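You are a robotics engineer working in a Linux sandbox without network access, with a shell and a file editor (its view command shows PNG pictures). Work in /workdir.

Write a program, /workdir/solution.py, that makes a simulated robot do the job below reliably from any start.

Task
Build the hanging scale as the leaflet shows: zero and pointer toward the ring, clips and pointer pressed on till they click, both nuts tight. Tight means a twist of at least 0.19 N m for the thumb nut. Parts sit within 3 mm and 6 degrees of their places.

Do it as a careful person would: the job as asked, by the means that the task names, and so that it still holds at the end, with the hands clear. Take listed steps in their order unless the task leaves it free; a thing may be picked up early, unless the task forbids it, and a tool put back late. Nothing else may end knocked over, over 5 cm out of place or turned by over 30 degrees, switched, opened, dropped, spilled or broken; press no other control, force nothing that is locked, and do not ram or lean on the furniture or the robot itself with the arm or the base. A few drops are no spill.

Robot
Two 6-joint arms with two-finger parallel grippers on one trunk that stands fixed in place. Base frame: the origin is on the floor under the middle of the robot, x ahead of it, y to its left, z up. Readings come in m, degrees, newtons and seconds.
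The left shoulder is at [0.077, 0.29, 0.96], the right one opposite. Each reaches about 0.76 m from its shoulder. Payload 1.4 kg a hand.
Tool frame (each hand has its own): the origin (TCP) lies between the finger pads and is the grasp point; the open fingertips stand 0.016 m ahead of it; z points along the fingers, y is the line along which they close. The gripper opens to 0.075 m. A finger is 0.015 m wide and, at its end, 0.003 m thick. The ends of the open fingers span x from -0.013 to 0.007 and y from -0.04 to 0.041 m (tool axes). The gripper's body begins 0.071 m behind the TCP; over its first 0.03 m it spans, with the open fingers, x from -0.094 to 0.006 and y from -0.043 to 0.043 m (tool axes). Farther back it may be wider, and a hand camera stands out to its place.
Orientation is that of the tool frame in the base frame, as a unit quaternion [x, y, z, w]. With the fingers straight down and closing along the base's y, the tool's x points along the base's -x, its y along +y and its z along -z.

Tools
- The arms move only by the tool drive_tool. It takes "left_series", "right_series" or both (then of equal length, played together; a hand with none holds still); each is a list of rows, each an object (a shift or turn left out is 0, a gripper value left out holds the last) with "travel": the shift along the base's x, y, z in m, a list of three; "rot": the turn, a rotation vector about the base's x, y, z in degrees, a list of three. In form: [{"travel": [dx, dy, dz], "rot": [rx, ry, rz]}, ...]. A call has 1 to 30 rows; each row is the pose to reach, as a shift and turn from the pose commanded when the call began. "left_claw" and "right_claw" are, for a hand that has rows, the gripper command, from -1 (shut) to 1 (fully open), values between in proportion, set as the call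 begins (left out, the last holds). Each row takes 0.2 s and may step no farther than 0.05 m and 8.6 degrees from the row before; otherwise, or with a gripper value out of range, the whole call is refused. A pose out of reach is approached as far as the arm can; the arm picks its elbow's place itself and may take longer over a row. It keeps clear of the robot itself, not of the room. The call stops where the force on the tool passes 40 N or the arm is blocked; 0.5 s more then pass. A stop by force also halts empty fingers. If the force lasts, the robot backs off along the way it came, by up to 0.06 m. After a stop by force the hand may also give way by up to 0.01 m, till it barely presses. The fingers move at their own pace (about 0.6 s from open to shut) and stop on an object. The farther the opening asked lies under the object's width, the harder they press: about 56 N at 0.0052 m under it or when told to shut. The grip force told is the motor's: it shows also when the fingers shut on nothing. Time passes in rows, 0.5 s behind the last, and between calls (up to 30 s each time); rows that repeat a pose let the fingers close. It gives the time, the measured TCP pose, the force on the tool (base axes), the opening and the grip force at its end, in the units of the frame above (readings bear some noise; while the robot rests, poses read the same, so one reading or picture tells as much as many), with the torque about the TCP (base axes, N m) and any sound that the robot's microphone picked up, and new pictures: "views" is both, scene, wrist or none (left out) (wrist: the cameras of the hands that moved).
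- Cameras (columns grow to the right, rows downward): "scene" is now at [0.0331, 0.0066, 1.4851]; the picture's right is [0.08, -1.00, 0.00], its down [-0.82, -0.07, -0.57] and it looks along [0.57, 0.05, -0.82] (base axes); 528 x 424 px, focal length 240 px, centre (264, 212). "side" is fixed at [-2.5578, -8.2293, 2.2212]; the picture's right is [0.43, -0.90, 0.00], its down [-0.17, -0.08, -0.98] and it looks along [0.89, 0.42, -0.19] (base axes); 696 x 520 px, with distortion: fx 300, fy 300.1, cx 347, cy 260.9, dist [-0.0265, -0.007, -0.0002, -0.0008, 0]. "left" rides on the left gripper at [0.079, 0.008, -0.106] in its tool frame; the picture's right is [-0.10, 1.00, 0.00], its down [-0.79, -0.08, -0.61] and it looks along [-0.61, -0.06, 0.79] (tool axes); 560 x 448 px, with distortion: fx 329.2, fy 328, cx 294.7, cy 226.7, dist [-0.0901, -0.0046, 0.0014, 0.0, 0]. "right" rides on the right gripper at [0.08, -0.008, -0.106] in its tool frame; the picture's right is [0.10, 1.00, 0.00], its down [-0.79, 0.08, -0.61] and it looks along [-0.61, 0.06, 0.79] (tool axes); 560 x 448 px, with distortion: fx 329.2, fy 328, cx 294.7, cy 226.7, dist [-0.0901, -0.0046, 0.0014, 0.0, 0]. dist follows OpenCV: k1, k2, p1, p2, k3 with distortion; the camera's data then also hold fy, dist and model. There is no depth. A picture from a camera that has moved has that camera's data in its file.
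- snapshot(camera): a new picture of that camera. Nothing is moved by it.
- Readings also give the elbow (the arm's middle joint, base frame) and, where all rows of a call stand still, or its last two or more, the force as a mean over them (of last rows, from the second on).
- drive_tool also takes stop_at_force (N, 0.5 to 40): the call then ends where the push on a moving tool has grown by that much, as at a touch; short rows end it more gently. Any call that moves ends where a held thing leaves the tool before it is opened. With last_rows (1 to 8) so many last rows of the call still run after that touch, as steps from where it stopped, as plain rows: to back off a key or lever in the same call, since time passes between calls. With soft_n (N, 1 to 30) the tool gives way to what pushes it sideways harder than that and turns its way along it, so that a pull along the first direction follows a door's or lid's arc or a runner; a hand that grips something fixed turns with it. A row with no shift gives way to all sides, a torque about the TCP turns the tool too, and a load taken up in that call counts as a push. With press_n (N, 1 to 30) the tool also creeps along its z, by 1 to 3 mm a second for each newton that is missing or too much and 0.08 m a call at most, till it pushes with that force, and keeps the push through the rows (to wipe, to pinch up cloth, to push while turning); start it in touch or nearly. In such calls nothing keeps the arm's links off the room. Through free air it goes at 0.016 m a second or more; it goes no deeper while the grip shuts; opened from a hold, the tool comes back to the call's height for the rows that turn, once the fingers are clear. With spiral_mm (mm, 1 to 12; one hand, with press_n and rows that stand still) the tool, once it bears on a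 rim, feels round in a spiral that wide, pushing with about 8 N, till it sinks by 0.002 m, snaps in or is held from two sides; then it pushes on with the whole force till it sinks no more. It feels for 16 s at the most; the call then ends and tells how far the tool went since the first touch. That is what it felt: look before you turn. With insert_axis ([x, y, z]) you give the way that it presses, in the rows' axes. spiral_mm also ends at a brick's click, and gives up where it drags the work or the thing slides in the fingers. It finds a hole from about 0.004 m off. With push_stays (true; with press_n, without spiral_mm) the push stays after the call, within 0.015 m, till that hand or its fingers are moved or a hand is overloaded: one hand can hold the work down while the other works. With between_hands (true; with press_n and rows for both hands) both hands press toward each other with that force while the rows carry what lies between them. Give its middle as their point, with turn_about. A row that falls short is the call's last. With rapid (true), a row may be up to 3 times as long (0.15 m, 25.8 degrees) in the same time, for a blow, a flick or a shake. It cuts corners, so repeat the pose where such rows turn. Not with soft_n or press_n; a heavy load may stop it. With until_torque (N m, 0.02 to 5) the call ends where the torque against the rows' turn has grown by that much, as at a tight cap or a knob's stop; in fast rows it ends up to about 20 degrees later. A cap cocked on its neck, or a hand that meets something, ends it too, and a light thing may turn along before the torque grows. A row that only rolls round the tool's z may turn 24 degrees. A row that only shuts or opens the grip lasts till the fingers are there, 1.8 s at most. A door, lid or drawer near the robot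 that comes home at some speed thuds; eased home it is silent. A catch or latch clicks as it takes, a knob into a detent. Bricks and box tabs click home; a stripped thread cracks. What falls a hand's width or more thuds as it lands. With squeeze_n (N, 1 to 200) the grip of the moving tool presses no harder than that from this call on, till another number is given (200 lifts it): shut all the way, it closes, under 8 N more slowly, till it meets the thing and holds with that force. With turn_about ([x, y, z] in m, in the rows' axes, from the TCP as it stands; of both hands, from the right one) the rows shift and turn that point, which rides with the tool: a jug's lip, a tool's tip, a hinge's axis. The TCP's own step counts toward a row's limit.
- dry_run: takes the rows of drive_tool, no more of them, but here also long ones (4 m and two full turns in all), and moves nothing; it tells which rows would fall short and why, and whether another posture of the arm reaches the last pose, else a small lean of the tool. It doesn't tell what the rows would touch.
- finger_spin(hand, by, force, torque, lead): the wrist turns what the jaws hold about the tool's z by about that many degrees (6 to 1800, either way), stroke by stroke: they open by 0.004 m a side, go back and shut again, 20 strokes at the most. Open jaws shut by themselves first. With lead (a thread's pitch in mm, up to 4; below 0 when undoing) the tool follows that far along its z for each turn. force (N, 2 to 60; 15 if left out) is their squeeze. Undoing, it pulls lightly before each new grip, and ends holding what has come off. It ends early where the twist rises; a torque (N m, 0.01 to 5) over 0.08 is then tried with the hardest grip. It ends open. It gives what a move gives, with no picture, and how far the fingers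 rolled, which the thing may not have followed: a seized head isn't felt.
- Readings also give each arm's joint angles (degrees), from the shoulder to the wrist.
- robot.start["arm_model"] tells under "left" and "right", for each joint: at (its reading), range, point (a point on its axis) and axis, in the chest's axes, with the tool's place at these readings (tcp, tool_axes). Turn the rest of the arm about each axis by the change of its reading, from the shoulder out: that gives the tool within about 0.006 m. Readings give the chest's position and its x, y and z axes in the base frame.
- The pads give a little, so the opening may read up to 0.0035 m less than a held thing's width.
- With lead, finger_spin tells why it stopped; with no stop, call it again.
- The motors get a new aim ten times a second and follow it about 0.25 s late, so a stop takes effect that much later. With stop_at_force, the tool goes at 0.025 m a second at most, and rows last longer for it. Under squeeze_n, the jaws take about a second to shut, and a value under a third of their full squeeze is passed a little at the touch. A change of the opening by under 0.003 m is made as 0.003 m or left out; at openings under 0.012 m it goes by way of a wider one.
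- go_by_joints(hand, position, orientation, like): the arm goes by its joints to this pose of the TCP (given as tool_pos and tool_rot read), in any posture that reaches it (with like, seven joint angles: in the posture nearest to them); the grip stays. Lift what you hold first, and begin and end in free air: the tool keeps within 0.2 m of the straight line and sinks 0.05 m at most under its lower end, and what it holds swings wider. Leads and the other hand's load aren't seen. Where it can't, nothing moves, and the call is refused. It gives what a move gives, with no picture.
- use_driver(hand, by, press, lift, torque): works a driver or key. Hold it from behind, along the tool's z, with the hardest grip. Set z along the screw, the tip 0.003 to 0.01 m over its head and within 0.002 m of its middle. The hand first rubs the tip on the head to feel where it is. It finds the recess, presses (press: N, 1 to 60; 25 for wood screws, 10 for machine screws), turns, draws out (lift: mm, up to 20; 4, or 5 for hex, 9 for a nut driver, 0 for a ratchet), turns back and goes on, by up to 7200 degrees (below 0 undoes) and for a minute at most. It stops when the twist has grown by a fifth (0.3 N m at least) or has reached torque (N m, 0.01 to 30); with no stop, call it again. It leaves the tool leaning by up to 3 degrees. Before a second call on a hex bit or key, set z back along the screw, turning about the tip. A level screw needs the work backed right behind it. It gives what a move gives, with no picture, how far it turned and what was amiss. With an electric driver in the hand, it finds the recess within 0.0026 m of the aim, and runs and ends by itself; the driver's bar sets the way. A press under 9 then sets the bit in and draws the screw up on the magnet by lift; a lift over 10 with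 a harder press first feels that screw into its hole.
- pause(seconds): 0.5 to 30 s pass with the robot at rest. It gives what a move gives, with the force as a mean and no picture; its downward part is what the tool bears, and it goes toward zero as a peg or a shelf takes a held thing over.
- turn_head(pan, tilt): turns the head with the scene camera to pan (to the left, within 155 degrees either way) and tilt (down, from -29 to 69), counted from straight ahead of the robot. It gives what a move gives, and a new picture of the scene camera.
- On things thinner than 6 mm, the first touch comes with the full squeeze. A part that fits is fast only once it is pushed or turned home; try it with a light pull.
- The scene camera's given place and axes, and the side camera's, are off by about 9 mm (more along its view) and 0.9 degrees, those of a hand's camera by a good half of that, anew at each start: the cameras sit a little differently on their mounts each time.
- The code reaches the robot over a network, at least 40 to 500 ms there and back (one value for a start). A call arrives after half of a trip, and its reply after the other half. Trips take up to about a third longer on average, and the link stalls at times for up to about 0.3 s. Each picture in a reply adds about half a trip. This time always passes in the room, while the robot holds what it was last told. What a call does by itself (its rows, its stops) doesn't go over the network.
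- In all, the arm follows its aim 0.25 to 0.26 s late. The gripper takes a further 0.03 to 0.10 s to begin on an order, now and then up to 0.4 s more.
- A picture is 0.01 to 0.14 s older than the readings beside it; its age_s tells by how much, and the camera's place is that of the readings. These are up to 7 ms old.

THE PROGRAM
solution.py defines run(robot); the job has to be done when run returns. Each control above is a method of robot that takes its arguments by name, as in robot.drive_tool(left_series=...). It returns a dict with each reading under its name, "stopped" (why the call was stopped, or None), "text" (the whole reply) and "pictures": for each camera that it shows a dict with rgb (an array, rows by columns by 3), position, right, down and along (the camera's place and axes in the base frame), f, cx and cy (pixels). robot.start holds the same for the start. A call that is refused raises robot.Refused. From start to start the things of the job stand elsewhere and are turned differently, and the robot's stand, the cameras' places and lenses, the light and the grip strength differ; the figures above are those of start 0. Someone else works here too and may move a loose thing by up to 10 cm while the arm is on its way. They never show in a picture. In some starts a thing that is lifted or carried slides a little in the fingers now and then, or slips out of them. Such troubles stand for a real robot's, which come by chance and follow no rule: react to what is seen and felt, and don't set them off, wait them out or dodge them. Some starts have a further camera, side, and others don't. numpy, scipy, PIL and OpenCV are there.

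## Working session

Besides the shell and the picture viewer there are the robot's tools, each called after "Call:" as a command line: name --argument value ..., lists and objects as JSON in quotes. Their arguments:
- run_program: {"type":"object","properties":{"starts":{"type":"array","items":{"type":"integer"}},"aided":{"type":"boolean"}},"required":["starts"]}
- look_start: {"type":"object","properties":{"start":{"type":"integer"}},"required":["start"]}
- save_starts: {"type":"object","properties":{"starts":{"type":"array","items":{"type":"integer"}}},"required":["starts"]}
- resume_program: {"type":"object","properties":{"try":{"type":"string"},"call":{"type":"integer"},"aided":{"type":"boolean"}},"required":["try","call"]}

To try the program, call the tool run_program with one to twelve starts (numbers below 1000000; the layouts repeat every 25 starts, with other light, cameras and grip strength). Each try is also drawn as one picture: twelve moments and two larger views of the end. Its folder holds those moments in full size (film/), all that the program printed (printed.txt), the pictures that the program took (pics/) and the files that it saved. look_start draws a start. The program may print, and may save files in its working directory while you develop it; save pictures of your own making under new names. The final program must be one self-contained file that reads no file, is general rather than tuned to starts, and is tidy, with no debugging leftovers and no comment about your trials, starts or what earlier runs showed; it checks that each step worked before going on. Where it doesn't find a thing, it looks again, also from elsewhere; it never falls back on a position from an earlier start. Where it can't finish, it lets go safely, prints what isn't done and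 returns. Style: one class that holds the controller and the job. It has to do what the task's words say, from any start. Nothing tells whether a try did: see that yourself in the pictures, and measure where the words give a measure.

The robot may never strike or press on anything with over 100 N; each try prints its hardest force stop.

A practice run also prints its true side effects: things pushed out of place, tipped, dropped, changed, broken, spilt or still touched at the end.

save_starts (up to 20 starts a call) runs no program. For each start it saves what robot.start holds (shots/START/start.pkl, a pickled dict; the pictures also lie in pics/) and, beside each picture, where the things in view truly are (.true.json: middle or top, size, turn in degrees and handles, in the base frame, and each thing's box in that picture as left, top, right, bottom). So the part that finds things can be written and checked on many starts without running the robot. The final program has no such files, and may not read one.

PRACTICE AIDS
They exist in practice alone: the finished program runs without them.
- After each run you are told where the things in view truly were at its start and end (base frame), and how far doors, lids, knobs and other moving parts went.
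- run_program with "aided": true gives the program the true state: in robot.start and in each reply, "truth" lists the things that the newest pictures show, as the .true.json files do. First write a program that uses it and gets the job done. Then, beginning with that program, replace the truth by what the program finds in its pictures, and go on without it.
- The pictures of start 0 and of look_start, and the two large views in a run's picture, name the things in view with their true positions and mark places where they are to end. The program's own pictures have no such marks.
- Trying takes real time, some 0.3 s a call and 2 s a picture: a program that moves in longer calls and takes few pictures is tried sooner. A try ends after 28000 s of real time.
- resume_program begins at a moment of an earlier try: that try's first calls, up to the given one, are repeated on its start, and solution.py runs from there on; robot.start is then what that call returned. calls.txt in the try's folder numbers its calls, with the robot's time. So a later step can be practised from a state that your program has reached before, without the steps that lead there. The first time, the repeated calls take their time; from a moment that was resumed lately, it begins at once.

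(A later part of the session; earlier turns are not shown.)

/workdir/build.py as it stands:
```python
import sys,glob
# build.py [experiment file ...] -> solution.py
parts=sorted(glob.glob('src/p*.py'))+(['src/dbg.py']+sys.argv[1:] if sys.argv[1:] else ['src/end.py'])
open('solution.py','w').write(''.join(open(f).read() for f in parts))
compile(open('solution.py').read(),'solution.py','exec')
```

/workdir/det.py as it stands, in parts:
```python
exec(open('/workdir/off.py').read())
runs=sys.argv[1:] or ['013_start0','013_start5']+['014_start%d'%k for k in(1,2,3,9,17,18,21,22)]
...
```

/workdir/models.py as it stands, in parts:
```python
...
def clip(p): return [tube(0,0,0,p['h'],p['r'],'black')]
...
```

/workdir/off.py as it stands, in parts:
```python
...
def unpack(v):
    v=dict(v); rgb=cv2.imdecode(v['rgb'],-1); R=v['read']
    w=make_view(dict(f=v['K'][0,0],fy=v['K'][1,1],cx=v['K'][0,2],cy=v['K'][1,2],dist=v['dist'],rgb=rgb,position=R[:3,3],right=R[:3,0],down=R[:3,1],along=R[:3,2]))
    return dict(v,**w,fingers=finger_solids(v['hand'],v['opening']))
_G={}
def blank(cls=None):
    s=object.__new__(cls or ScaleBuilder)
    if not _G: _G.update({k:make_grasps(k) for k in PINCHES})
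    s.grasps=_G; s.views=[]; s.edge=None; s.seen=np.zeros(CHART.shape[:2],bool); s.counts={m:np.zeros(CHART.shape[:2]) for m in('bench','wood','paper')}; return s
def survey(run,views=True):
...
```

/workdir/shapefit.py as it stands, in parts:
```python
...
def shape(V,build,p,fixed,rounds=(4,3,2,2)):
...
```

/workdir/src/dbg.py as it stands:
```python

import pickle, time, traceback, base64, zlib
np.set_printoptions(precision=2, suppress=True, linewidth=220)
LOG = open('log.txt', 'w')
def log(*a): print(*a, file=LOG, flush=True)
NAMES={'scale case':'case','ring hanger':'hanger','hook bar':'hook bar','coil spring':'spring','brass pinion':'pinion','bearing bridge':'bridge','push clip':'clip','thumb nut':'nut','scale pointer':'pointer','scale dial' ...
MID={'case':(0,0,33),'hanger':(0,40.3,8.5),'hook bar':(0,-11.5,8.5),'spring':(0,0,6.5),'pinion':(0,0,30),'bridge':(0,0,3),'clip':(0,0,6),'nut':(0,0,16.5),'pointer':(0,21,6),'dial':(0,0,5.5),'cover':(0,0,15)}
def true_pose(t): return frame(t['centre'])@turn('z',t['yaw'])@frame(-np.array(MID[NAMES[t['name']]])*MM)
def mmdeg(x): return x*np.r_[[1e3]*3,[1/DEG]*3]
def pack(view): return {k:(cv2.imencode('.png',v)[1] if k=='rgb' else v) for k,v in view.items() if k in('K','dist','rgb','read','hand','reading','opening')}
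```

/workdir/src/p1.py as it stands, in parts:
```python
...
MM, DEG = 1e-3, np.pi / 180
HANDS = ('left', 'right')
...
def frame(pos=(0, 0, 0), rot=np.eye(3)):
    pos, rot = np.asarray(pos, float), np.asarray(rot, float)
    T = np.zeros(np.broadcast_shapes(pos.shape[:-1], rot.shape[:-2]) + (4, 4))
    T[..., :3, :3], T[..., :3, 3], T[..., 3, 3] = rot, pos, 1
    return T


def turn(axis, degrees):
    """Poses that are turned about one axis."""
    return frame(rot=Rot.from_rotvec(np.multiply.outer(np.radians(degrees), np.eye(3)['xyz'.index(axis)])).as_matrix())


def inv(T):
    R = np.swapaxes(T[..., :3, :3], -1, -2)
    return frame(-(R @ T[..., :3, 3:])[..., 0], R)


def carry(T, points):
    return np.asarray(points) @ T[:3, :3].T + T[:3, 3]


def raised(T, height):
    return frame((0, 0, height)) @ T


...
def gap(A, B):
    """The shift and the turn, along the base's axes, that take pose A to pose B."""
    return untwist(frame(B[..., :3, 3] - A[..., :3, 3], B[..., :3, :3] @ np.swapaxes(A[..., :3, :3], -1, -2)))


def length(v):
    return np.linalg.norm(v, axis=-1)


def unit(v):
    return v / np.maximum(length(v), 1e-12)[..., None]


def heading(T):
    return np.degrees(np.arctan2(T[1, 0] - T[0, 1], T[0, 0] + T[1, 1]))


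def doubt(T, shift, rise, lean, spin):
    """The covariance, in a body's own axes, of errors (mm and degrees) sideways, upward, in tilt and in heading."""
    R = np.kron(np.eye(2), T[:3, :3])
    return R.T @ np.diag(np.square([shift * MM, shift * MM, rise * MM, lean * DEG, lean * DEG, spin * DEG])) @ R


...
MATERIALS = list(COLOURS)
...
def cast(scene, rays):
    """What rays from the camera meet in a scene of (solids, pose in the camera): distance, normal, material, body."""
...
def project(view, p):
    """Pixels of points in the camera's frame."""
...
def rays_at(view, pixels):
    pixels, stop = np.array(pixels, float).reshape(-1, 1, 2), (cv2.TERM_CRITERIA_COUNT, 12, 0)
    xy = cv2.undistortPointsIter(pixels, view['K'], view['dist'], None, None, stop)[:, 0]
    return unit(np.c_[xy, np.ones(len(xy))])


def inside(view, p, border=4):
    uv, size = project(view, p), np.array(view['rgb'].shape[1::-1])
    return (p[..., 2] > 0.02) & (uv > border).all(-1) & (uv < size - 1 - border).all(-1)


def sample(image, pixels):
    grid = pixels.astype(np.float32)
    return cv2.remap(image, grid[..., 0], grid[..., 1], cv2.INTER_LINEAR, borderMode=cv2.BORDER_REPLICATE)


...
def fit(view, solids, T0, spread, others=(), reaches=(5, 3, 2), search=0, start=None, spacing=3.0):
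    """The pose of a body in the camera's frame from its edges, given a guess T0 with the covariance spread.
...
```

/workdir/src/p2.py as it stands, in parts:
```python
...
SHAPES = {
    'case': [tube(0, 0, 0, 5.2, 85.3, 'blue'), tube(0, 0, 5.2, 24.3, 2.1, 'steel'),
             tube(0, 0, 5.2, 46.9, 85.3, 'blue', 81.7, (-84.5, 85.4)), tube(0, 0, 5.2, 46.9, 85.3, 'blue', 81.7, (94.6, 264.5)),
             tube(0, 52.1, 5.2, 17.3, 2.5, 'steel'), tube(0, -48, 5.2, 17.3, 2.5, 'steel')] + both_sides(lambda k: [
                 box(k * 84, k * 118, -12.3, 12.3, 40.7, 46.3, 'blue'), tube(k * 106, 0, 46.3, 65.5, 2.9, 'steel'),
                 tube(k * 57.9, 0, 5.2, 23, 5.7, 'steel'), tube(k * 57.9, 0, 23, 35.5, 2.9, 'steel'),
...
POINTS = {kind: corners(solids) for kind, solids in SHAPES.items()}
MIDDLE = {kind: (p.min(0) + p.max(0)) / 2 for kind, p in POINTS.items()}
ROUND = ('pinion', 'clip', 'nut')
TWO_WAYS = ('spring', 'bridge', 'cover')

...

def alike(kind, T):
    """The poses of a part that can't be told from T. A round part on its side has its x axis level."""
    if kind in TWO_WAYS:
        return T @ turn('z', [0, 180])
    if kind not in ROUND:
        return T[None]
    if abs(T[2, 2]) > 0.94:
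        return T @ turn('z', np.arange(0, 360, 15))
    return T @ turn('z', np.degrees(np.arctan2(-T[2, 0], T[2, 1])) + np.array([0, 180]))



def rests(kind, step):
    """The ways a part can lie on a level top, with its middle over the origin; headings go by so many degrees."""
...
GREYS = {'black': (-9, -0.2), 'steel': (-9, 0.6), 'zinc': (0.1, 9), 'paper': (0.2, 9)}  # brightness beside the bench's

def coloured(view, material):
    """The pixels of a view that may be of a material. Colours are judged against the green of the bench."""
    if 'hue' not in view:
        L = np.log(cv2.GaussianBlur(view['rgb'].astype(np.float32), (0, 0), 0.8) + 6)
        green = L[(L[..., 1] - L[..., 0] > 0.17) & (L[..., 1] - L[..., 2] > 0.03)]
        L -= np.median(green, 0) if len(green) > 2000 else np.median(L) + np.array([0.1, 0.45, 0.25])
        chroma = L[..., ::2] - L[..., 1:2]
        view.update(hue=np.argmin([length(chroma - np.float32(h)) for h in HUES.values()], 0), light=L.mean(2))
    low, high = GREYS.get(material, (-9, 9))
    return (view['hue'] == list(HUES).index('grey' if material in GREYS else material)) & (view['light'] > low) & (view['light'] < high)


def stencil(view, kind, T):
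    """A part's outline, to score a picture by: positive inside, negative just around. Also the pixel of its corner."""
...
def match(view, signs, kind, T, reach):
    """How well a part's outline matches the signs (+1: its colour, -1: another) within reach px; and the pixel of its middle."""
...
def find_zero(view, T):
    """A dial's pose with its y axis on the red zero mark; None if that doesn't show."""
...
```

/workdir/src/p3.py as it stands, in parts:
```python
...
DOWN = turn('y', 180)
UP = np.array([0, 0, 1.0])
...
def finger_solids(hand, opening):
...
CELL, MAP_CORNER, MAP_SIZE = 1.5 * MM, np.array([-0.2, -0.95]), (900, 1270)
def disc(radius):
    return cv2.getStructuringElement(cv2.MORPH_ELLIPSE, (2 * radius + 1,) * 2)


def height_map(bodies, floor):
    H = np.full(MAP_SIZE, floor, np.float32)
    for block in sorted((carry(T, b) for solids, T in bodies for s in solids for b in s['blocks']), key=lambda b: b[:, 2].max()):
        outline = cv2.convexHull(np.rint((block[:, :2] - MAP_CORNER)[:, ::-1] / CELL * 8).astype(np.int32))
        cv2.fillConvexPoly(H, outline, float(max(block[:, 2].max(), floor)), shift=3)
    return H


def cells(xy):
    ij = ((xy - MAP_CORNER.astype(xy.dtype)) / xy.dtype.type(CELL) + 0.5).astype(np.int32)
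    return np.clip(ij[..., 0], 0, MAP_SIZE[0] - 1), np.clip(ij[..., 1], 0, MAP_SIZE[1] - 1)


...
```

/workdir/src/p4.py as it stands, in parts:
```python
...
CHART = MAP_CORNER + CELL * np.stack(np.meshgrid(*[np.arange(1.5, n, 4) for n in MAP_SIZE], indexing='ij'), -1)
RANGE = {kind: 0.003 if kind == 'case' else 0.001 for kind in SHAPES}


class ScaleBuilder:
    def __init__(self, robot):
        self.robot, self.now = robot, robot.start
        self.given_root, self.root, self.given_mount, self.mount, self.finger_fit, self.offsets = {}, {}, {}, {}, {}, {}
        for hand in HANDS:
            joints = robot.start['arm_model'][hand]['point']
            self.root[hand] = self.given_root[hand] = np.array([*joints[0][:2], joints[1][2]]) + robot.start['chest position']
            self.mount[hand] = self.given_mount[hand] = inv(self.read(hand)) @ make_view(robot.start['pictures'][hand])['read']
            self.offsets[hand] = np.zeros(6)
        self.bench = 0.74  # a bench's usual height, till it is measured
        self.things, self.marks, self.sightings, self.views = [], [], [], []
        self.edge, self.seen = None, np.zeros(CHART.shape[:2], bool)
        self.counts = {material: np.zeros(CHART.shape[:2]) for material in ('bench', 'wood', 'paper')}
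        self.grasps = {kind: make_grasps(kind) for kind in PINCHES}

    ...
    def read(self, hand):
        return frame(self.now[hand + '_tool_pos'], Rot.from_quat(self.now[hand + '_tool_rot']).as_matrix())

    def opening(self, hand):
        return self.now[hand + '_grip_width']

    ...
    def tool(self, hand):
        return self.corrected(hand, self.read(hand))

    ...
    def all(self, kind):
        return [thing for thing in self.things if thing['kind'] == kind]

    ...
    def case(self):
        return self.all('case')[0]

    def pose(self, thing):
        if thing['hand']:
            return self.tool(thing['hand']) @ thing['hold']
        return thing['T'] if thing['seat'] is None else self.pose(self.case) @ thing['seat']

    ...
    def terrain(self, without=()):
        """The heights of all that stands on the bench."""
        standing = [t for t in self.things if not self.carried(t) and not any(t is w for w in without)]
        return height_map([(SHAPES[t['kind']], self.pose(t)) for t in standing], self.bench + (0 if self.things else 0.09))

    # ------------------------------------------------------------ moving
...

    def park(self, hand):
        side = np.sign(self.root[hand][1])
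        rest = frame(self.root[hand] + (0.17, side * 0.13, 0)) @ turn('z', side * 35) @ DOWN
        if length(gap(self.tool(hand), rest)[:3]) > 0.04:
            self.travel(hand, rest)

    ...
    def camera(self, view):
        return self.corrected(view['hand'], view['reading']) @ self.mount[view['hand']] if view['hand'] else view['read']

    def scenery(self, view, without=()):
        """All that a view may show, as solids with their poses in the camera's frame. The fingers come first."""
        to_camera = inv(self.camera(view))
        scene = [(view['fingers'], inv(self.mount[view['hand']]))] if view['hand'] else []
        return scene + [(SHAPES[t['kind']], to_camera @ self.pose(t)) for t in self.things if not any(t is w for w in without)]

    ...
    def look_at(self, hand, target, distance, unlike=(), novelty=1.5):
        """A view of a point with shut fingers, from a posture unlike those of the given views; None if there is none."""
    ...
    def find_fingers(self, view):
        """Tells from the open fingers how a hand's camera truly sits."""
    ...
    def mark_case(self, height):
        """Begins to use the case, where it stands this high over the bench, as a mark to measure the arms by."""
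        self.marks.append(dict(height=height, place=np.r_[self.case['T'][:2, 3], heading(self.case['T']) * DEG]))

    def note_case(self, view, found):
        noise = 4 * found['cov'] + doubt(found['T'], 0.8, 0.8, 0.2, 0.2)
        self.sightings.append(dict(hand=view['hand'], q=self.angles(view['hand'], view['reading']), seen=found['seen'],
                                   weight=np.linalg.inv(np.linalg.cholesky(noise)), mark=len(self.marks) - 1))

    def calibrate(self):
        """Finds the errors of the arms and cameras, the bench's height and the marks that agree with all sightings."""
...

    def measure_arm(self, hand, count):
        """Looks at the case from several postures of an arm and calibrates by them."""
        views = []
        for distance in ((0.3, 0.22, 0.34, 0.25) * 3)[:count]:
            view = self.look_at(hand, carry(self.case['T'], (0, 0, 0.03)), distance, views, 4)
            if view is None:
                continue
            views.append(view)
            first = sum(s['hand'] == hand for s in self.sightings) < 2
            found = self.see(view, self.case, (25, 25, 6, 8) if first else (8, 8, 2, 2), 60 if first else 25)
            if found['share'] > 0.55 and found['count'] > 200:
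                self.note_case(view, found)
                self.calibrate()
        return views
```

View /workdir/v/a.png

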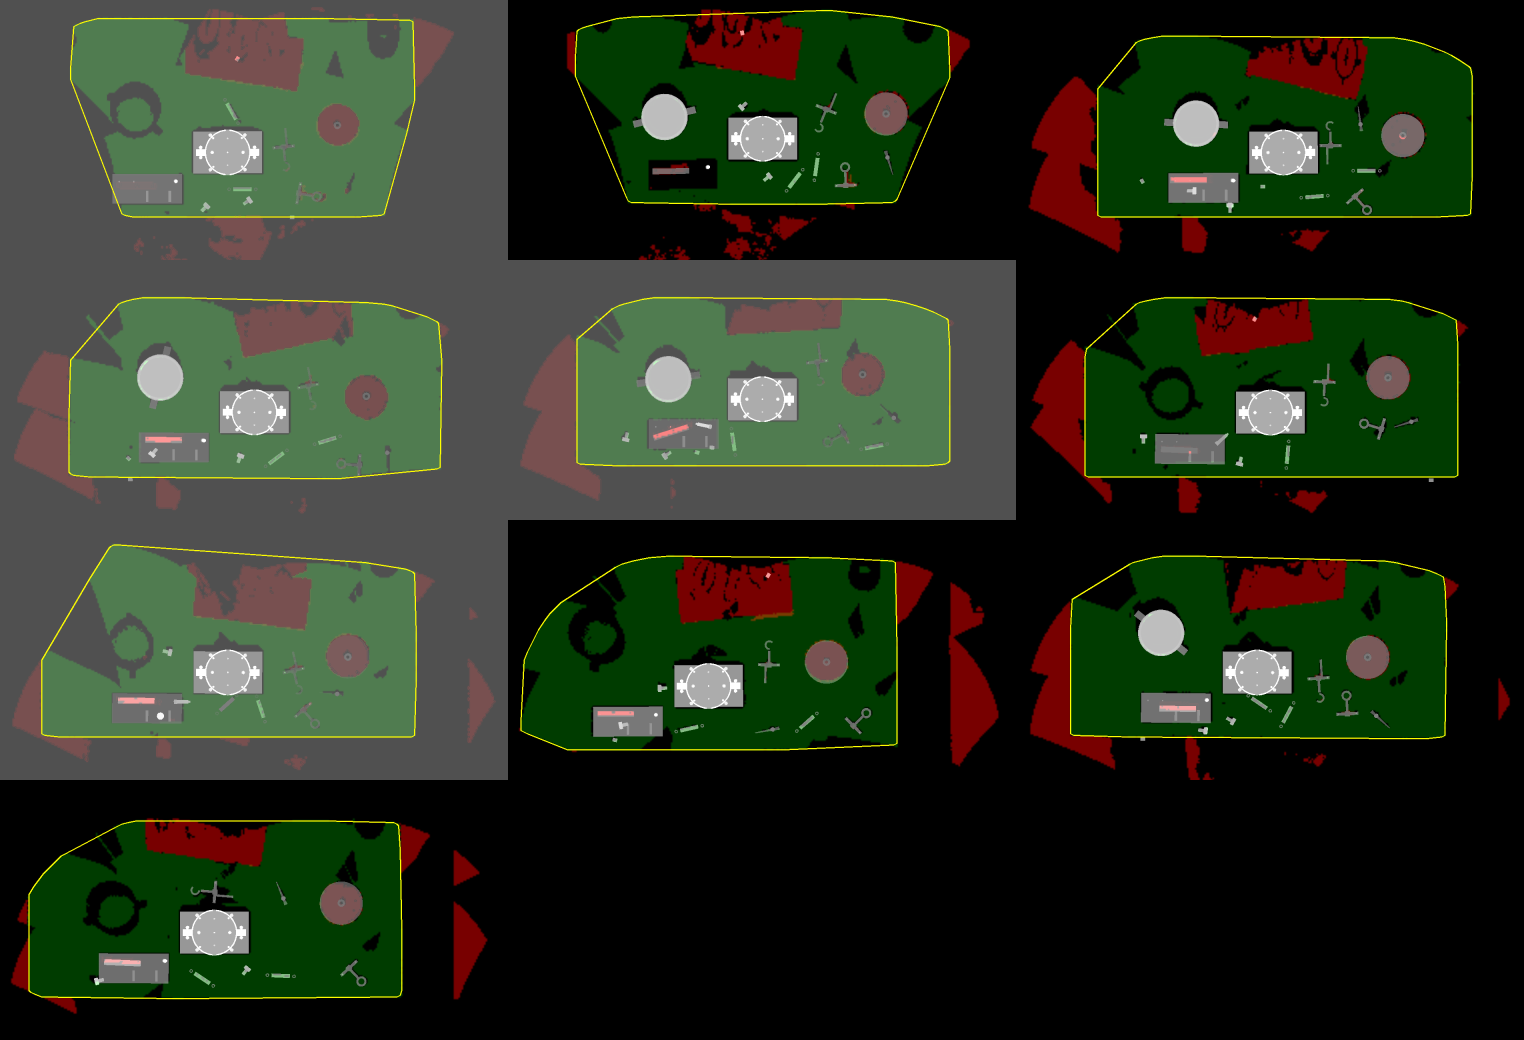

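```bash
cd /workdir && cat > src/p5.py <<'E'

    # ------------------------------------------------------------ searching the bench

    def aim(self, view, pixel, height):
        """The point at a height that a pixel shows."""
        C = self.camera(view)
        ray = C[:3, :3] @ rays_at(view, pixel)[0]
        return C[:3, 3] + ray * (height - C[2, 3]) / min(ray[2], -0.05)

    def on_bench(self, point, margin):
        inward = cv2.pointPolygonTest(self.edge, (float(point[0]), float(point[1])), True)
        return inward > margin and not self.tall[cells(point[:2])]

    def chart(self, view):
        """Notes what a view shows of the bench: its top, its edge, the leaflet on it, and what has been in sight."""
        p = carry(inv(self.camera(view)), np.c_[CHART.reshape(-1, 2), np.full(CHART[..., 0].size, self.bench)])
        shown = inside(view, p) & (length(p) < (0.65 if view['hand'] else 2))
        if self.scenery(view):
            shown[shown] = ~np.isin(cast(self.scenery(view), unit(p[shown]))[2], [MATERIALS.index('hand'), MATERIALS.index('blue')])
        shown, uv = cv2.erode(shown.reshape(CHART.shape[:2]).astype(np.uint8), disc(1)), project(view, p).reshape(CHART.shape)
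        for material, count in self.counts.items():
            count += shown * sample(coloured(view, material).astype(np.float32), uv)
        self.unseen &= ~((shown > 0) & (length(p) < 0.5).reshape(shown.shape))
        green, brown, pale = self.counts.values()
        top = cv2.morphologyEx(np.uint8(green > 0.5 + 2 * brown), cv2.MORPH_OPEN, disc(2))
        if top.any():
            self.edge = cv2.convexHull(np.float32(CHART[top > 0]))
            self.top = cv2.fillConvexPoly(0 * top, cv2.convexHull(cv2.findNonZero(top)), 1) > 0
        tall = np.zeros_like(top)
        for patch in cv2.findContours(np.uint8(self.top & (pale > 0.5 + green)), cv2.RETR_EXTERNAL, cv2.CHAIN_APPROX_SIMPLE)[0]:
            if cv2.contourArea(cv2.convexHull(patch)) * (4 * CELL) ** 2 > 0.03:
                cv2.fillConvexPoly(tall, cv2.convexHull(patch), 1)
        self.tall = cv2.resize(tall, MAP_SIZE[::-1], interpolation=cv2.INTER_NEAREST) > 0

    def signs(self, view, material, without):
        """+1 where a view shows a material, -1 where it doesn't, 0 where the fingers or known things of that colour are."""
        mask = coloured(view, material)
        signs, scene = np.where(mask, 1, -1).astype(np.float32), self.scenery(view, without)
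        if scene:
            pixels = np.stack(np.meshgrid(np.arange(1.5, mask.shape[1], 4), np.arange(1.5, mask.shape[0], 4)), -1)
            _, _, met, body = cast(scene, rays_at(view, pixels))
            like = [MATERIALS.index(m) for m in ([*GREYS, 'glass'] if material in GREYS else [material]) + ['hand']]
            known = (np.isin(met, like) & (body >= 0)).reshape(pixels.shape[:2]).astype(np.uint8)
            signs[cv2.resize(cv2.dilate(known, disc(1)), mask.shape[::-1], interpolation=cv2.INTER_NEAREST) > 0] = 0
        return signs

    def spot(self, view, kind, ground, without=()):
        """The likely poses of parts of a kind in a view, best first, with scores. ground: the heights they may lie on."""
        signs = self.signs(view, MATERIALS[SHAPES[kind][0]['material']], without)
        blobs = cv2.morphologyEx((signs > 0).astype(np.uint8), cv2.MORPH_OPEN, disc(1))
        _, _, boxes, centres = cv2.connectedComponentsWithStats(blobs)
        to_camera, poses, found = inv(self.camera(view)), rests(kind, 15 if kind in ROUND else 90 if kind == 'dial' else 6), []

        def laid(rest, pixel):
            floor = self.bench
            for _ in range(3):
                T = frame(self.aim(view, pixel, floor + carry(rest, MIDDLE[kind])[2]) * (1, 1, 0) + floor * UP) @ rest
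                floor = np.percentile(ground[cells(carry(T, (POINTS[kind] + MIDDLE[kind]) / 2)[:, :2])], 70)
            return T

        for (_, _, w, h, area), centre in zip(boxes[1:], centres[1:]):
            T = laid(poses[0], centre)
            if area < 30 or view['hand'] and length((to_camera @ T)[:3, 3]) > 0.65 or not self.on_bench(middle(kind, T), -0.008):
                continue
            if not 0.3 < area / (stencil(view, kind, to_camera @ T)[0] > 0).sum() < 5:
                continue
            tried = [match(view, signs, kind, to_camera @ laid(rest, centre), int(max(w, h) / 3) + 4) for rest in poses]
            best = {0, *np.argsort([-score for score, _ in tried])[:4]}
            tried = [(*match(view, signs, kind, to_camera @ laid(poses[i], tried[i][1]), 5), i) for i in best]
            score, pixel, i = max(tried, key=lambda t: t[0] + UPRIGHT_BONUS.get(kind, 0) * (t[2] == 0))
            if score > 0.35:
                found.append((score, laid(poses[i], pixel)))
        return sorted(found, key=lambda f: -f[0])

    def ground(self):
        return height_map([(SHAPES[t['kind']], t['T']) for t in self.things if t['kind'] in ('board', 'cradle')], self.bench)

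    def confirm(self, view, thing, T, ground):
        """Fits a part that lies about at T, flat on the bench or on something else."""
        kind = thing['kind']
        heights = ground[cells(carry(T, MIDDLE[kind] + 1.3 * (POINTS[kind] - MIDDLE[kind]))[:, :2])]
        found = self.see(view, thing, (4, 1.5, 1, 5) if np.ptp(heights) < MM else (5, 5, 12, 8), 6, T)
        if kind == 'dial':
            zero = find_zero(view, found['seen'])
            return dict(found, share=0) if zero is None else self.see(view, thing, (1, 1, 0.5, 3), 0, self.camera(view) @ zero)
        return found

    def detect(self, kind, views):
        """Adds the missing parts of a kind that the views show clearly. Gives the places that are worth a closer look."""
        ground, sure, hints = self.ground(), [], []
        for age, view in enumerate(views[::-1]):
            for score, T in self.spot(view, kind, ground):
                hints.append((score, middle(kind, T)))
                near = kind not in ROUND or length(T[:3, 3] - self.camera(view)[:3, 3]) < 0.3
                if score > 0.6 and near and not any(length(middle(kind, T) - middle(kind, U)) < 0.012 for _, U in sure):
                    found = self.confirm(view, dict(kind=kind), T, ground)
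                    if found['share'] > 0.5 and score + found['share'] > 1.35:
                        sure.append((score + found['share'] - 0.005 * age, found['T']))
        for _, T in sorted(sure, key=lambda f: -f[0]):
            if len(self.all(kind)) < KIT[kind] and not self.known(kind, middle(kind, T), 0.016):
                self.add(kind, T)
        return hints

    def known(self, kind, point, radius):
        return any(length(point - middle(kind, self.pose(t))) < radius for t in self.all(kind))

    def glance(self, point, distance):
        """A view of a point on the bench by the nearer hand, from a new side; None if it is out of sight."""
        hand = min(HANDS, key=lambda hand: length(point - self.root[hand]))
        before = [view for view in self.views if length(view.get('target', 9) - point) < 0.05]
        view = self.look_at(hand, point, distance, before, 5)
        self.unseen &= length(CHART - point[:2]) > 0.04
        if view:
            self.views.append(dict(view, target=point))
            self.chart(self.views[-1])
            return self.views[-1]

    def blind_spot(self):
        """The middle of the largest patch of the bench in reach that hasn't been in sight, and its area."""
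        reach = np.min([length(CHART - self.root[hand][:2]) for hand in HANDS], 0) < 0.76
        open_ = self.unseen & self.top & reach & (self.terrain()[cells(CHART)] < self.bench + 0.03)
        amount = cv2.GaussianBlur(np.float32(open_), (0, 0), 11) * cv2.erode(np.uint8(open_), disc(1))
        return np.r_[CHART.reshape(-1, 2)[amount.argmax()], self.bench], amount.max()

    def find(self, kind):
        """Looks about till all parts of a kind are known: first where something like them showed, then where nothing has."""
        hints, tried, rounds = self.detect(kind, self.views), [], 0
        while len(self.all(kind)) < KIT[kind]:
            hints = [(score, p) for score, p in hints if not self.known(kind, p, 0.025)
                     and sum(length(p - q) < 0.03 for q in tried) < (2 if score > 0.55 else 1) + rounds]
            point, amount = self.blind_spot()
            if hints and (max(h[0] for h in hints) > 0.55 or amount < 0.1):
                point = max(hints, key=lambda h: h[0])[1]
                view = self.glance(point, 0.17 + 0.7 * np.ptp(POINTS[kind], axis=0).max())
                tried.append(point)
            elif amount > 0.01:
                view = self.glance(point, 0.28)
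            elif rounds < 2:
                view, rounds, self.unseen[:] = None, rounds + 1, True
            else:
                raise RuntimeError(f'no {kind} found')
            if view:
                hints += self.detect(kind, [view])

    def find_case(self):
        """Finds the case in its cradle roughly, with the head's camera or else with a hand's."""
        ground = np.full(MAP_SIZE, self.bench + CRADLE)
        for pan, tilt, y in ((0, 50, None), (0, 42, None), (0, 0, 0.1), (0, 0, -0.1), (25, 48, None), (-25, 48, None), (0, 0, 0.3)):
            if y is None:
                self.call('turn_head', pan=pan, tilt=tilt)
                view = self.look(None)
                self.chart(view)
            else:
                view = self.glance(np.array([0.58, y, self.bench]), 0.38)
            found = self.spot(view, 'case', ground) if view else []
            if found and found[0][0] > 0.6:
                self.add('case', found[0][1])
                self.add('cradle', raised(found[0][1], -CRADLE))
                return
        raise RuntimeError('no case found')

    def measure_arm(self, hand, count):
        """Looks at the case from several postures of an arm and calibrates by them."""
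        views, ground = [], np.full(MAP_SIZE, self.case['T'][2, 3])
        for distance in (0.3, 0.22, 0.34, 0.25) * 3:
            view = self.look_at(hand, carry(self.case['T'], (0, 0, 0.03)), distance, views, 4)
            if view is None:
                continue
            views.append(view)
            guess, errors = None, (8, 8, 2, 2)
            if sum(s['hand'] == hand for s in self.sightings) < 2:
                for _, T in self.spot(view, 'case', ground, [self.case])[:1]:
                    guess, errors = T @ turn('z', 180 * (T[:3, 0] @ self.case['T'][:3, 0] < 0)), (20, 20, 6, 6)
                    guess = self.see(view, self.case, errors, 25, guess)['T']
            found = self.see(view, self.case, errors, 25, guess)
            if found['share'] > 0.55 and found['count'] > 200:
                self.note_case(view, found)
                self.calibrate()
                count -= 1
            if count == 0:
                break
        return views

    def face_case(self, views):
        """Tells the ring's side of the case from the hook's by its two pins, which stand at unlike distances."""
        votes = np.zeros(2)
        for view in views:
            seen = self.see(view, self.case, (3, 3, 1, 1), 6)['seen']
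            for k, T in enumerate(seen @ turn('z', [0, 180])):
                rest = [(SHAPES['case'][:4] + SHAPES['case'][6:], T)] + self.scenery(view, [self.case])
                votes[k] += fit(view, SHAPES['case'][4:6], T, doubt(T, 0.3, 0.3, 0.1, 0.1), rest, (2,), spacing=1.0)['count']
        if votes[1] > votes[0]:
            self.marks[-1]['place'][2] += np.pi
            for sighting in self.sightings:
                sighting['seen'] = sighting['seen'] @ turn('z', 180)
            self.calibrate()
        return votes

    def survey(self):
        """Measures the cameras and the arms, and finds every part."""
        for hand in HANDS:
            for lift in (0, 0.03, -0.03, 0.06):
                self.park(hand, lift)
                if self.find_fingers(self.look(hand)):
                    break
            else:
                raise RuntimeError(f'the {hand} fingers were not made out')
        self.find_case()
        self.mark_case(CRADLE)
        for hand in HANDS:
            self.views += self.measure_arm(hand, 7)
        if min(sum(s['hand'] == hand for s in self.sightings) for hand in HANDS) < 3:
            raise RuntimeError('the case was not made out')
        self.face_case(self.views)
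        self.home = self.case['T']
        self.all('cradle')[0]['T'] = raised(self.home, -CRADLE)
        for view in self.views:
            self.chart(view)
        while self.blind_spot()[1] > 0.45:
            self.glance(self.blind_spot()[0], 0.36)
        for kind in KIT:
            self.find(kind)
            if kind == 'pinion':
                board = self.all('board')[0]
                board['T'] = board['T'] @ turn('z', 180 * ((inv(board['T']) @ self.all(kind)[0]['T'])[0, 3] < 0))
        self.views = []
E
python - <<'E'
p='/workdir/src/p4.py'; t=open(p).read()
t=t[:t.index("    def measure_arm")].rstrip('\n')+'\n'
t=t.replace("RANGE = {kind: 0.003 if kind == 'case' else 0.001 for kind in SHAPES}\n","")
t=t.replace("""        self.edge, self.seen = None, np.zeros(CHART.shape[:2], bool)
""","""        self.edge, self.tall, self.home = np.float32(CHART[[0, 0, -1, -1], [0, -1, -1, 0]]), np.zeros(MAP_SIZE, bool), None
        self.top, self.unseen = np.ones((2, *CHART.shape[:2]), bool)
""")
t=t.replace("""        return height_map([(SHAPES[t['kind']], self.pose(t)) for t in standing], self.bench + (0 if self.things else 0.09))
""","""        floor = self.bench + (0 if all(len(self.all(kind)) == n for kind, n in KIT.items()) else 0.035)
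        H = height_map([(SHAPES[t['kind']], self.pose(t)) for t in standing], floor if self.home is not None else floor + 0.05)
        H[self.tall] = self.bench + 0.25
        return H
""")
t=t.replace("""    def park(self, hand):
        side = np.sign(self.root[hand][1])
        rest = frame(self.root[hand] + (0.17, side * 0.13, 0)) @ turn('z', side * 35) @ DOWN
        if length(gap(self.tool(hand), rest)[:3]) > 0.04:""","""    def park(self, hand, lift=0):
        side = np.sign(self.root[hand][1])
        rest = frame(self.root[hand] + (0.17, side * 0.13, lift)) @ turn('z', side * 35) @ DOWN
        if length(gap(self.tool(hand), rest)[:3]) > 0.025:""")
t=t.replace("""        floor = self.bench + (0 if all(len(self.all(kind)) == n for kind, n in KIT.items()) else 0.035)
        H = height_map([(SHAPES[t['kind']], self.pose(t)) for t in standing], floor if self.home is not None else floor + 0.05)
""","""        complete = all(len(self.all(kind)) == n for kind, n in KIT.items())
        H = height_map([(SHAPES[t['kind']], self.pose(t)) for t in standing], self.bench + (0 if complete else 0.065))
""")
open(p,'w').write(t)
p='/workdir/src/p5.py'; t=open(p).read()
t=t.replace("""        open_ = self.unseen & self.top & reach & (self.terrain()[cells(CHART)] < self.bench + 0.03)
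        amount = cv2.GaussianBlur(np.float32(open_), (0, 0), 11) * cv2.erode(np.uint8(open_), disc(1))
""","""        blind = self.unseen & self.top & reach & ~self.tall[cells(CHART)]
        amount = cv2.GaussianBlur(np.float32(blind), (0, 0), 11) * cv2.erode(np.uint8(blind), disc(1))
""").replace("hasn't been in sight, and its area.","hasn't been in sight, and how large it is (0 to 1).")
open(p,'w').write(t)
p='/workdir/src/p2.py'; t=open(p).read()
t=t.replace("""ROUND = ('pinion', 'clip', 'nut')
""","""KIT = {'board': 1, 'pinion': 1, 'cover': 1, 'dial': 1, 'hook bar': 1, 'hanger': 1, 'bridge': 1, 'spring': 2, 'pointer': 1,
       'nut': 2, 'clip': 2}
CRADLE = 18 * MM
UPRIGHT_BONUS = {'pinion': 0.15, 'clip': 0.03}
ROUND = ('pinion', 'clip', 'nut')
""")
t=t.replace('''def alike(kind, T):''','''def middle(kind, T):
    return carry(T, MIDDLE[kind])


def alike(kind, T):''')
open(p,'w').write(t)
p='/workdir/off.py'; t=open(p).read()
t=t.replace("s.edge=None; s.seen=np.zeros(CHART.shape[:2],bool);","s.edge=np.float32(CHART[[0,0,-1,-1],[0,-1,-1,0]]); s.tall=np.zeros(MAP_SIZE,bool); s.top,s.unseen=np.ones((2,*CHART.shape[:2]),bool);")
t=t.replace("fingers=finger_solids(v['hand'],v['opening']))","fingers=v['hand'] and finger_solids(v['hand'],v['opening']))")
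open(p,'w').write(t)
E
cat >> src/dbg.py <<'E'
STATE=('given_root','root','given_mount','mount','finger_fit','offsets','bench','things','marks','sightings','edge','tall','top','unseen','counts','home')
def pack(view): return {k:(cv2.imencode('.jpg',v,[cv2.IMWRITE_JPEG_QUALITY,98,cv2.IMWRITE_JPEG_SAMPLING_FACTOR,cv2.IMWRITE_JPEG_SAMPLING_FACTOR_444])[1] if k=='rgb' else v) for k,v in view.items() if k in('K','dist','rgb','read','hand','reading','opening','truth','tag','camera','poses','clock')}
class Dev(ScaleBuilder):
    tag=''
    def __init__(s,robot):
        s.shots=[]; s.truth={}; super().__init__(robot); s.t0=time.process_time()
    def look(s,hand):
        class R:
            def snapshot(_,**k): s.last=rb.snapshot(**k); return s.last
        rb=s.robot; s.robot=R()
        try: v=super().look(hand)
        finally: s.robot=rb
        v.update(opening=hand and s.opening(hand),truth=s.last.get('truth'),tag=s.tag,camera=s.camera(v),poses=[(t['kind'],s.pose(t)) for t in s.things],clock=s.now['clock'],n=len(s.shots))
        s.shots.append(pack(v)); return v
    def see(s,view,thing,*a,**k):
        f=super().see(view,thing,*a,**k)
        if 'T' in thing: log('  see #%d'%view['n'],view['hand'],thing['kind'],round(f['share'],2),f['count'],mmdeg(gap(s.pose(thing),f['T'])))
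        return f
    def call(s,name,**k):
        r=super().call(name,**k)
        if r['stopped']: log('  STOP',name,r['stopped'])
        return r
    def add(s,kind,T):
        log('add',kind,middle(kind,T)*1e3,round(heading(T)),round(np.degrees(np.arccos(np.clip(T[2,2],-1,1)))),'#%d'%len(s.shots)); return super().add(kind,T)
    def face_case(s,v): r=super().face_case(v); log('votes',r)
    def save(s,name='survey.pkl'):
        st={k:getattr(s,k) for k in STATE}; st['counts']={k:v.astype(np.float32) for k,v in st['counts'].items()}
        pickle.dump(dict(views=s.shots,state=st),open(name,'wb'))
E
cat > exp/survey.py <<'E'
def run(robot):
    s=Dev(robot)
    try: s.survey()
    except Exception: traceback.print_exc()
    print(len(s.shots),'views, clock',s.now['clock'],'cpu',round(time.process_time()-s.t0)); s.save()
E
python build.py exp/survey.py
```

```text
(no output)
```

Call:
run_program --starts '[23,18,21,4,14,7]'

```text
start 23: the program ran to its end; ended at 579 s after 240 calls; force stops 0; side effects: none; picture: runs/015_start23/film.png
truly, at the start (base frame, m): ring hanger middle [0.442, -0.205, 0.748], turned -164.0 degrees; hook bar middle [0.616, -0.114, 0.748], turned 84.0 degrees; coil spring middle [0.438, -0.001, 0.746], turned -16.0 degrees; coil spring middle [0.426, 0.194, 0.746], turned 140.0 degrees; brass pinion middle [0.47, 0.345, 0.778], turned -90.0 degrees; bearing bridge middle [0.449, 0.46, 0.759], turned -79.0 degrees; scale dial middle [0.753, -0.302, 0.745], turned 46.0 degrees; glazed cover middle [0.785, 0.478, 0.755], turned 150.0 degrees; scale pointer middle [0.492, -0.354, 0.746], turned -101.0 degrees; push clip middle [0.516, 0.355, 0.746], turned -53.0 degrees; thumb nut middle [0.592,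 0.408, 0.753], turned -148.0 degrees; push clip middle [0.371, 0.381, 0.746], turned 78.0 degrees; thumb nut middle [0.578, 0.323, 0.753], turned -60.0 degrees
truly, at the end (base frame, m): ring hanger middle [0.442, -0.205, 0.748], turned -164.0 degrees; hook bar middle [0.616, -0.114, 0.748], turned 84.0 degrees; coil spring middle [0.438, -0.001, 0.746], turned -16.0 degrees; coil spring middle [0.426, 0.194, 0.746], turned 140.0 degrees; brass pinion middle [0.47, 0.345, 0.778], turned -90.0 degrees; bearing bridge middle [0.449, 0.46, 0.759], turned -79.0 degrees; scale dial middle [0.753, -0.302, 0.745], turned 46.0 degrees; glazed cover middle [0.785, 0.478, 0.755], turned 150.0 degrees; scale pointer middle [0.492, -0.354, 0.746], turned -101.0 degrees; thumb nut middle [0.592, 0.408, 0.753], turned -148.0 degrees; push clip middle [0.371, 0.381, 0.746], turned 78.0 degrees; thumb nut middle [0.578, 0.323, 0.753], turned -60.0 degrees
Traceback (most recent call last):
  File "solution.py", line 1154, in run
    try: s.survey()
         ~~~~~~~~^^
  File "solution.py", line 1109, in survey
    self.find(kind)
    ~~~~~~~~~^^^^^^
  File "solution.py", line 1028, in find
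    raise RuntimeError(f'no {kind} found')
RuntimeError: no clip found
90 views, clock 578.6 cpu 87

start 18: the program did not end by itself; ended at 291 s after 116 calls; force stops 0; side effects: none; picture: runs/015_start18/film.png
truly, at the start (base frame, m): ring hanger middle [0.41, -0.365, 0.748], turned -136.0 degrees; hook bar middle [0.62, -0.022, 0.748], turned 88.0 degrees; coil spring middle [0.372, 0.281, 0.746], turned 12.0 degrees; coil spring middle [0.391, -0.164, 0.746], turned -139.0 degrees; brass pinion middle [0.42, 0.395, 0.778], turned -90.0 degrees; bearing bridge middle [0.42, 0.542, 0.76], turned -90.0 degrees; scale dial middle [0.622, -0.237, 0.745], turned -94.0 degrees; glazed cover middle [0.692, 0.594, 0.755], turned 166.0 degrees; scale pointer middle [0.361, -0.015, 0.746], turned 10.0 degrees; thumb nut middle [0.382, 0.518, 0.761], turned -79.0 degrees; push clip middle [0.327, 0.549, 0.748], turned -101.0 degrees; thumb nut middle [0.518, 0.371, 0.753], turned -82.0 degrees; scale case middle [0.525, 0.2, 0.791], turned -90.0 degrees
truly, at the end (base frame, m): ring hanger middle [0.41, -0.365, 0.748], turned -136.0 degrees; hook bar middle [0.62, -0.022, 0.748], turned 88.0 degrees; coil spring middle [0.372, 0.281, 0.746], turned 12.0 degrees; coil spring middle [0.391, -0.164, 0.746], turned -139.0 degrees; brass pinion middle [0.42, 0.395, 0.778], turned -90.0 degrees; bearing bridge middle [0.42, 0.542, 0.76], turned -90.0 degrees; scale dial middle [0.622, -0.237, 0.745], turned -94.0 degrees; glazed cover middle [0.692, 0.594, 0.755], turned 166.0 degrees; scale pointer middle [0.361, -0.015, 0.746], turned 10.0 degrees; thumb nut middle [0.382, 0.518, 0.761], turned -79.0 degrees; scale case middle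 [0.525, 0.2, 0.791], turned -90.0 degrees; leaflet middle [0.871, 0.103, 0.873], turned -85.0 degrees

start 21: the program ran to its end; ended at 638 s after 246 calls; force stops 0; side effects: none; picture: runs/015_start21/film.png
truly, at the start (base frame, m): ring hanger middle [0.467, -0.281, 0.748], turned -87.0 degrees; hook bar middle [0.549, -0.174, 0.748], turned -86.0 degrees; coil spring middle [0.459, 0.047, 0.746], turned -34.0 degrees; coil spring middle [0.419, -0.06, 0.746], turned -118.0 degrees; brass pinion middle [0.47, 0.245, 0.778], turned -90.0 degrees; bearing bridge middle [0.443, 0.344, 0.756], turned -91.0 degrees; scale dial middle [0.634, -0.359, 0.745], turned 178.0 degrees; glazed cover middle [0.726, 0.408, 0.755], turned 52.0 degrees; scale pointer middle [0.404, -0.408, 0.746], turned 137.0 degrees; push clip middle [0.404, 0.355, 0.754], turned 37.0 degrees; thumb nut middle [0.36, 0.254, 0.751], turned -173.0 degrees; push clip middle [0.459, 0.177, 0.746], turned -27.0 degrees; thumb nut middle [0.398, 0.15, 0.753], turned 61.0 degrees; scale case middle [0.575, 0.05, 0.791], turned -90.0 degrees
truly, at the end (base frame, m): ring hanger middle [0.467, -0.281, 0.748], turned -87.0 degrees; hook bar middle [0.549, -0.174, 0.748], turned -86.0 degrees; coil spring middle [0.459, 0.047, 0.746], turned -34.0 degrees; coil spring middle [0.419, -0.06, 0.746], turned -118.0 degrees; brass pinion middle [0.47, 0.245, 0.778], turned -90.0 degrees; bearing bridge middle [0.443, 0.344, 0.756], turned -91.0 degrees; scale dial middle [0.634, -0.359, 0.745], turned 178.0 degrees; glazed cover middle [0.726, 0.408, 0.755], turned 52.0 degrees; scale pointer middle [0.404, -0.408, 0.746], turned 137.0 degrees; thumb nut middle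 [0.36, 0.254, 0.751], turned -173.0 degrees; thumb nut middle [0.398, 0.15, 0.753], turned 61.0 degrees; masking tape middle [0.99, -0.53, 0.752], turned -90.0 degrees; leaflet middle [0.921, -0.043, 0.873], turned -82.0 degrees
Traceback (most recent call last):
  File "solution.py", line 1154, in run
    try: s.survey()
         ~~~~~~~~^^
  File "solution.py", line 1109, in survey
    self.find(kind)
    ~~~~~~~~~^^^^^^
  File "solution.py", line 1028, in find
    raise RuntimeError(f'no {kind} found')
RuntimeError: no clip found
88 views, clock 637.3 cpu 87

start 4: the program ran to its end; ended at 619 s after 242 calls; force stops 0; side effects: none; picture: runs/015_start4/film.png
truly, at the start (base frame, m): ring hanger middle [0.418, -0.323, 0.748], turned -2.0 degrees; hook bar middle [0.71, -0.263, 0.748], turned -9.0 degrees; coil spring middle [0.404, -0.101, 0.746], turned -51.0 degrees; coil spring middle [0.429, -0.173, 0.746], turned -83.0 degrees; brass pinion middle [0.47, 0.195, 0.778], turned -90.0 degrees; bearing bridge middle [0.451, 0.287, 0.759], turned -91.0 degrees; scale dial middle [0.656, -0.489, 0.745], turned -146.0 degrees; glazed cover middle [0.739, 0.328, 0.755], turned 81.0 degrees; scale pointer middle [0.434, -0.474, 0.746], turned -3.0 degrees; push clip middle [0.456, 0.018, 0.746], turned -31.0 degrees; thumb nut middle [0.408, 0.066, 0.753], turned -104.0 degrees; thumb nut middle [0.411, 0.006, 0.753], turned -111.0 degrees
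truly, at the end (base frame, m): ring hanger middle [0.418, -0.323, 0.748], turned -2.0 degrees; hook bar middle [0.71, -0.263, 0.748], turned -9.0 degrees; coil spring middle [0.404, -0.101, 0.746], turned -51.0 degrees; coil spring middle [0.429, -0.173, 0.746], turned -83.0 degrees; brass pinion middle [0.47, 0.195, 0.778], turned -90.0 degrees; bearing bridge middle [0.451, 0.287, 0.759], turned -91.0 degrees; scale dial middle [0.656, -0.489, 0.745], turned -146.0 degrees; glazed cover middle [0.739, 0.328, 0.755], turned 81.0 degrees; scale pointer middle [0.434, -0.474, 0.746], turned -3.0 degrees; thumb nut middle [0.408, 0.066, 0.753], turned -104.0 degrees; thumb nut middle [0.411, 0.006, 0.753], turned -111.0 degrees; scale case middle [0.575, 0.0, 0.791], turned -90.0 degrees
Traceback (most recent call last):
  File "solution.py", line 1154, in run
    try: s.survey()
         ~~~~~~~~^^
  File "solution.py", line 1109, in survey
    self.find(kind)
    ~~~~~~~~~^^^^^^
  File "solution.py", line 1028, in find
    raise RuntimeError(f'no {kind} found')
RuntimeError: no clip found
88 views, clock 619.1 cpu 81

start 14: the program ran to its end; ended at 553 s after 225 calls; force stops 0; side effects: none; picture: runs/015_start14/film.png
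truly, at the start (base frame, m): ring hanger middle [0.579, -0.335, 0.748], turned 15.0 degrees; hook bar middle [0.711, -0.197, 0.748], turned -81.0 degrees; coil spring middle [0.492, -0.328, 0.746], turned -170.0 degrees; coil spring middle [0.501, -0.163, 0.746], turned 3.0 degrees; brass pinion middle [0.57, 0.195, 0.778], turned -90.0 degrees; bearing bridge middle [0.551, 0.291, 0.759], turned -82.0 degrees; scale dial middle [0.738, -0.424, 0.745], turned -89.0 degrees; glazed cover middle [0.779, 0.417, 0.755], turned 77.0 degrees; scale pointer middle [0.526, -0.524, 0.746], turned 119.0 degrees; push clip middle [0.469, 0.32, 0.746], turned 14.0 degrees; thumb nut middle [0.507, 0.51, 0.753], turned 31.0 degrees; push clip middle [0.53, 0.113, 0.746], turned 62.0 degrees; thumb nut middle [0.522, 0.045, 0.753], turned -66.0 degrees
truly, at the end (base frame, m): ring hanger middle [0.579, -0.335, 0.748], turned 15.0 degrees; hook bar middle [0.711, -0.197, 0.748], turned -81.0 degrees; coil spring middle [0.492, -0.328, 0.746], turned -170.0 degrees; coil spring middle [0.501, -0.163, 0.746], turned 3.0 degrees; bearing bridge middle [0.551, 0.291, 0.759], turned -82.0 degrees; scale dial middle [0.738, -0.424, 0.745], turned -89.0 degrees; glazed cover middle [0.779, 0.417, 0.755], turned 77.0 degrees; scale pointer middle [0.526, -0.524, 0.746], turned 119.0 degrees; push clip middle [0.53, 0.113, 0.746], turned 62.0 degrees; thumb nut middle [0.522, 0.045, 0.753], turned -66.0 degrees; scale case middle [0.675, 0.0, 0.791], turned -90.0 degrees
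Traceback (most recent call last):
  File "solution.py", line 1154, in run
    try: s.survey()
         ~~~~~~~~^^
  File "solution.py", line 1109, in survey
    self.find(kind)
    ~~~~~~~~~^^^^^^
  File "solution.py", line 1028, in find
    raise RuntimeError(f'no {kind} found')
RuntimeError: no cover found
77 views, clock 553.2 cpu 38

start 7: the program did not end by itself; ended at 480 s after 199 calls; force stops 0; side effects: none; picture: runs/015_start7/film.png
truly, at the start (base frame, m): ring hanger middle [0.508, -0.321, 0.748], turned -4.0 degrees; hook bar middle [0.677, -0.221, 0.748], turned -97.0 degrees; coil spring middle [0.463, -0.171, 0.746], turned 39.0 degrees; coil spring middle [0.451, -0.03, 0.746], turned 155.0 degrees; brass pinion middle [0.52, 0.195, 0.778], turned -90.0 degrees; bearing bridge middle [0.52, 0.342, 0.76], turned -90.0 degrees; scale dial middle [0.726, -0.419, 0.745], turned -158.0 degrees; glazed cover middle [0.753, 0.272, 0.755], turned -106.0 degrees; scale pointer middle [0.593, -0.447, 0.746], turned 178.0 degrees; push clip middle [0.503, 0.108, 0.746], turned 79.0 degrees; thumb nut middle [0.415, 0.374, 0.753], turned 52.0 degrees; thumb nut middle [0.507, 0.454, 0.753], turned 0.0 degrees
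truly, at the end (base frame, m): ring hanger middle [0.508, -0.321, 0.748], turned -4.0 degrees; hook bar middle [0.677, -0.221, 0.748], turned -97.0 degrees; coil spring middle [0.463, -0.171, 0.746], turned 39.0 degrees; coil spring middle [0.451, -0.03, 0.746], turned 155.0 degrees; brass pinion middle [0.52, 0.195, 0.778], turned -90.0 degrees; bearing bridge middle [0.52, 0.342, 0.76], turned -90.0 degrees; scale dial middle [0.726, -0.419, 0.745], turned -158.0 degrees; glazed cover middle [0.753, 0.272, 0.755], turned -106.0 degrees; scale pointer middle [0.593, -0.447, 0.746], turned 178.0 degrees; push clip middle [0.503, 0.108, 0.746], turned 79.0 degrees; thumb nut middle [0.415, 0.374, 0.753], turned 52.0 degrees; thumb nut middle [0.507, 0.454, 0.753], turned 0.0 degrees
```

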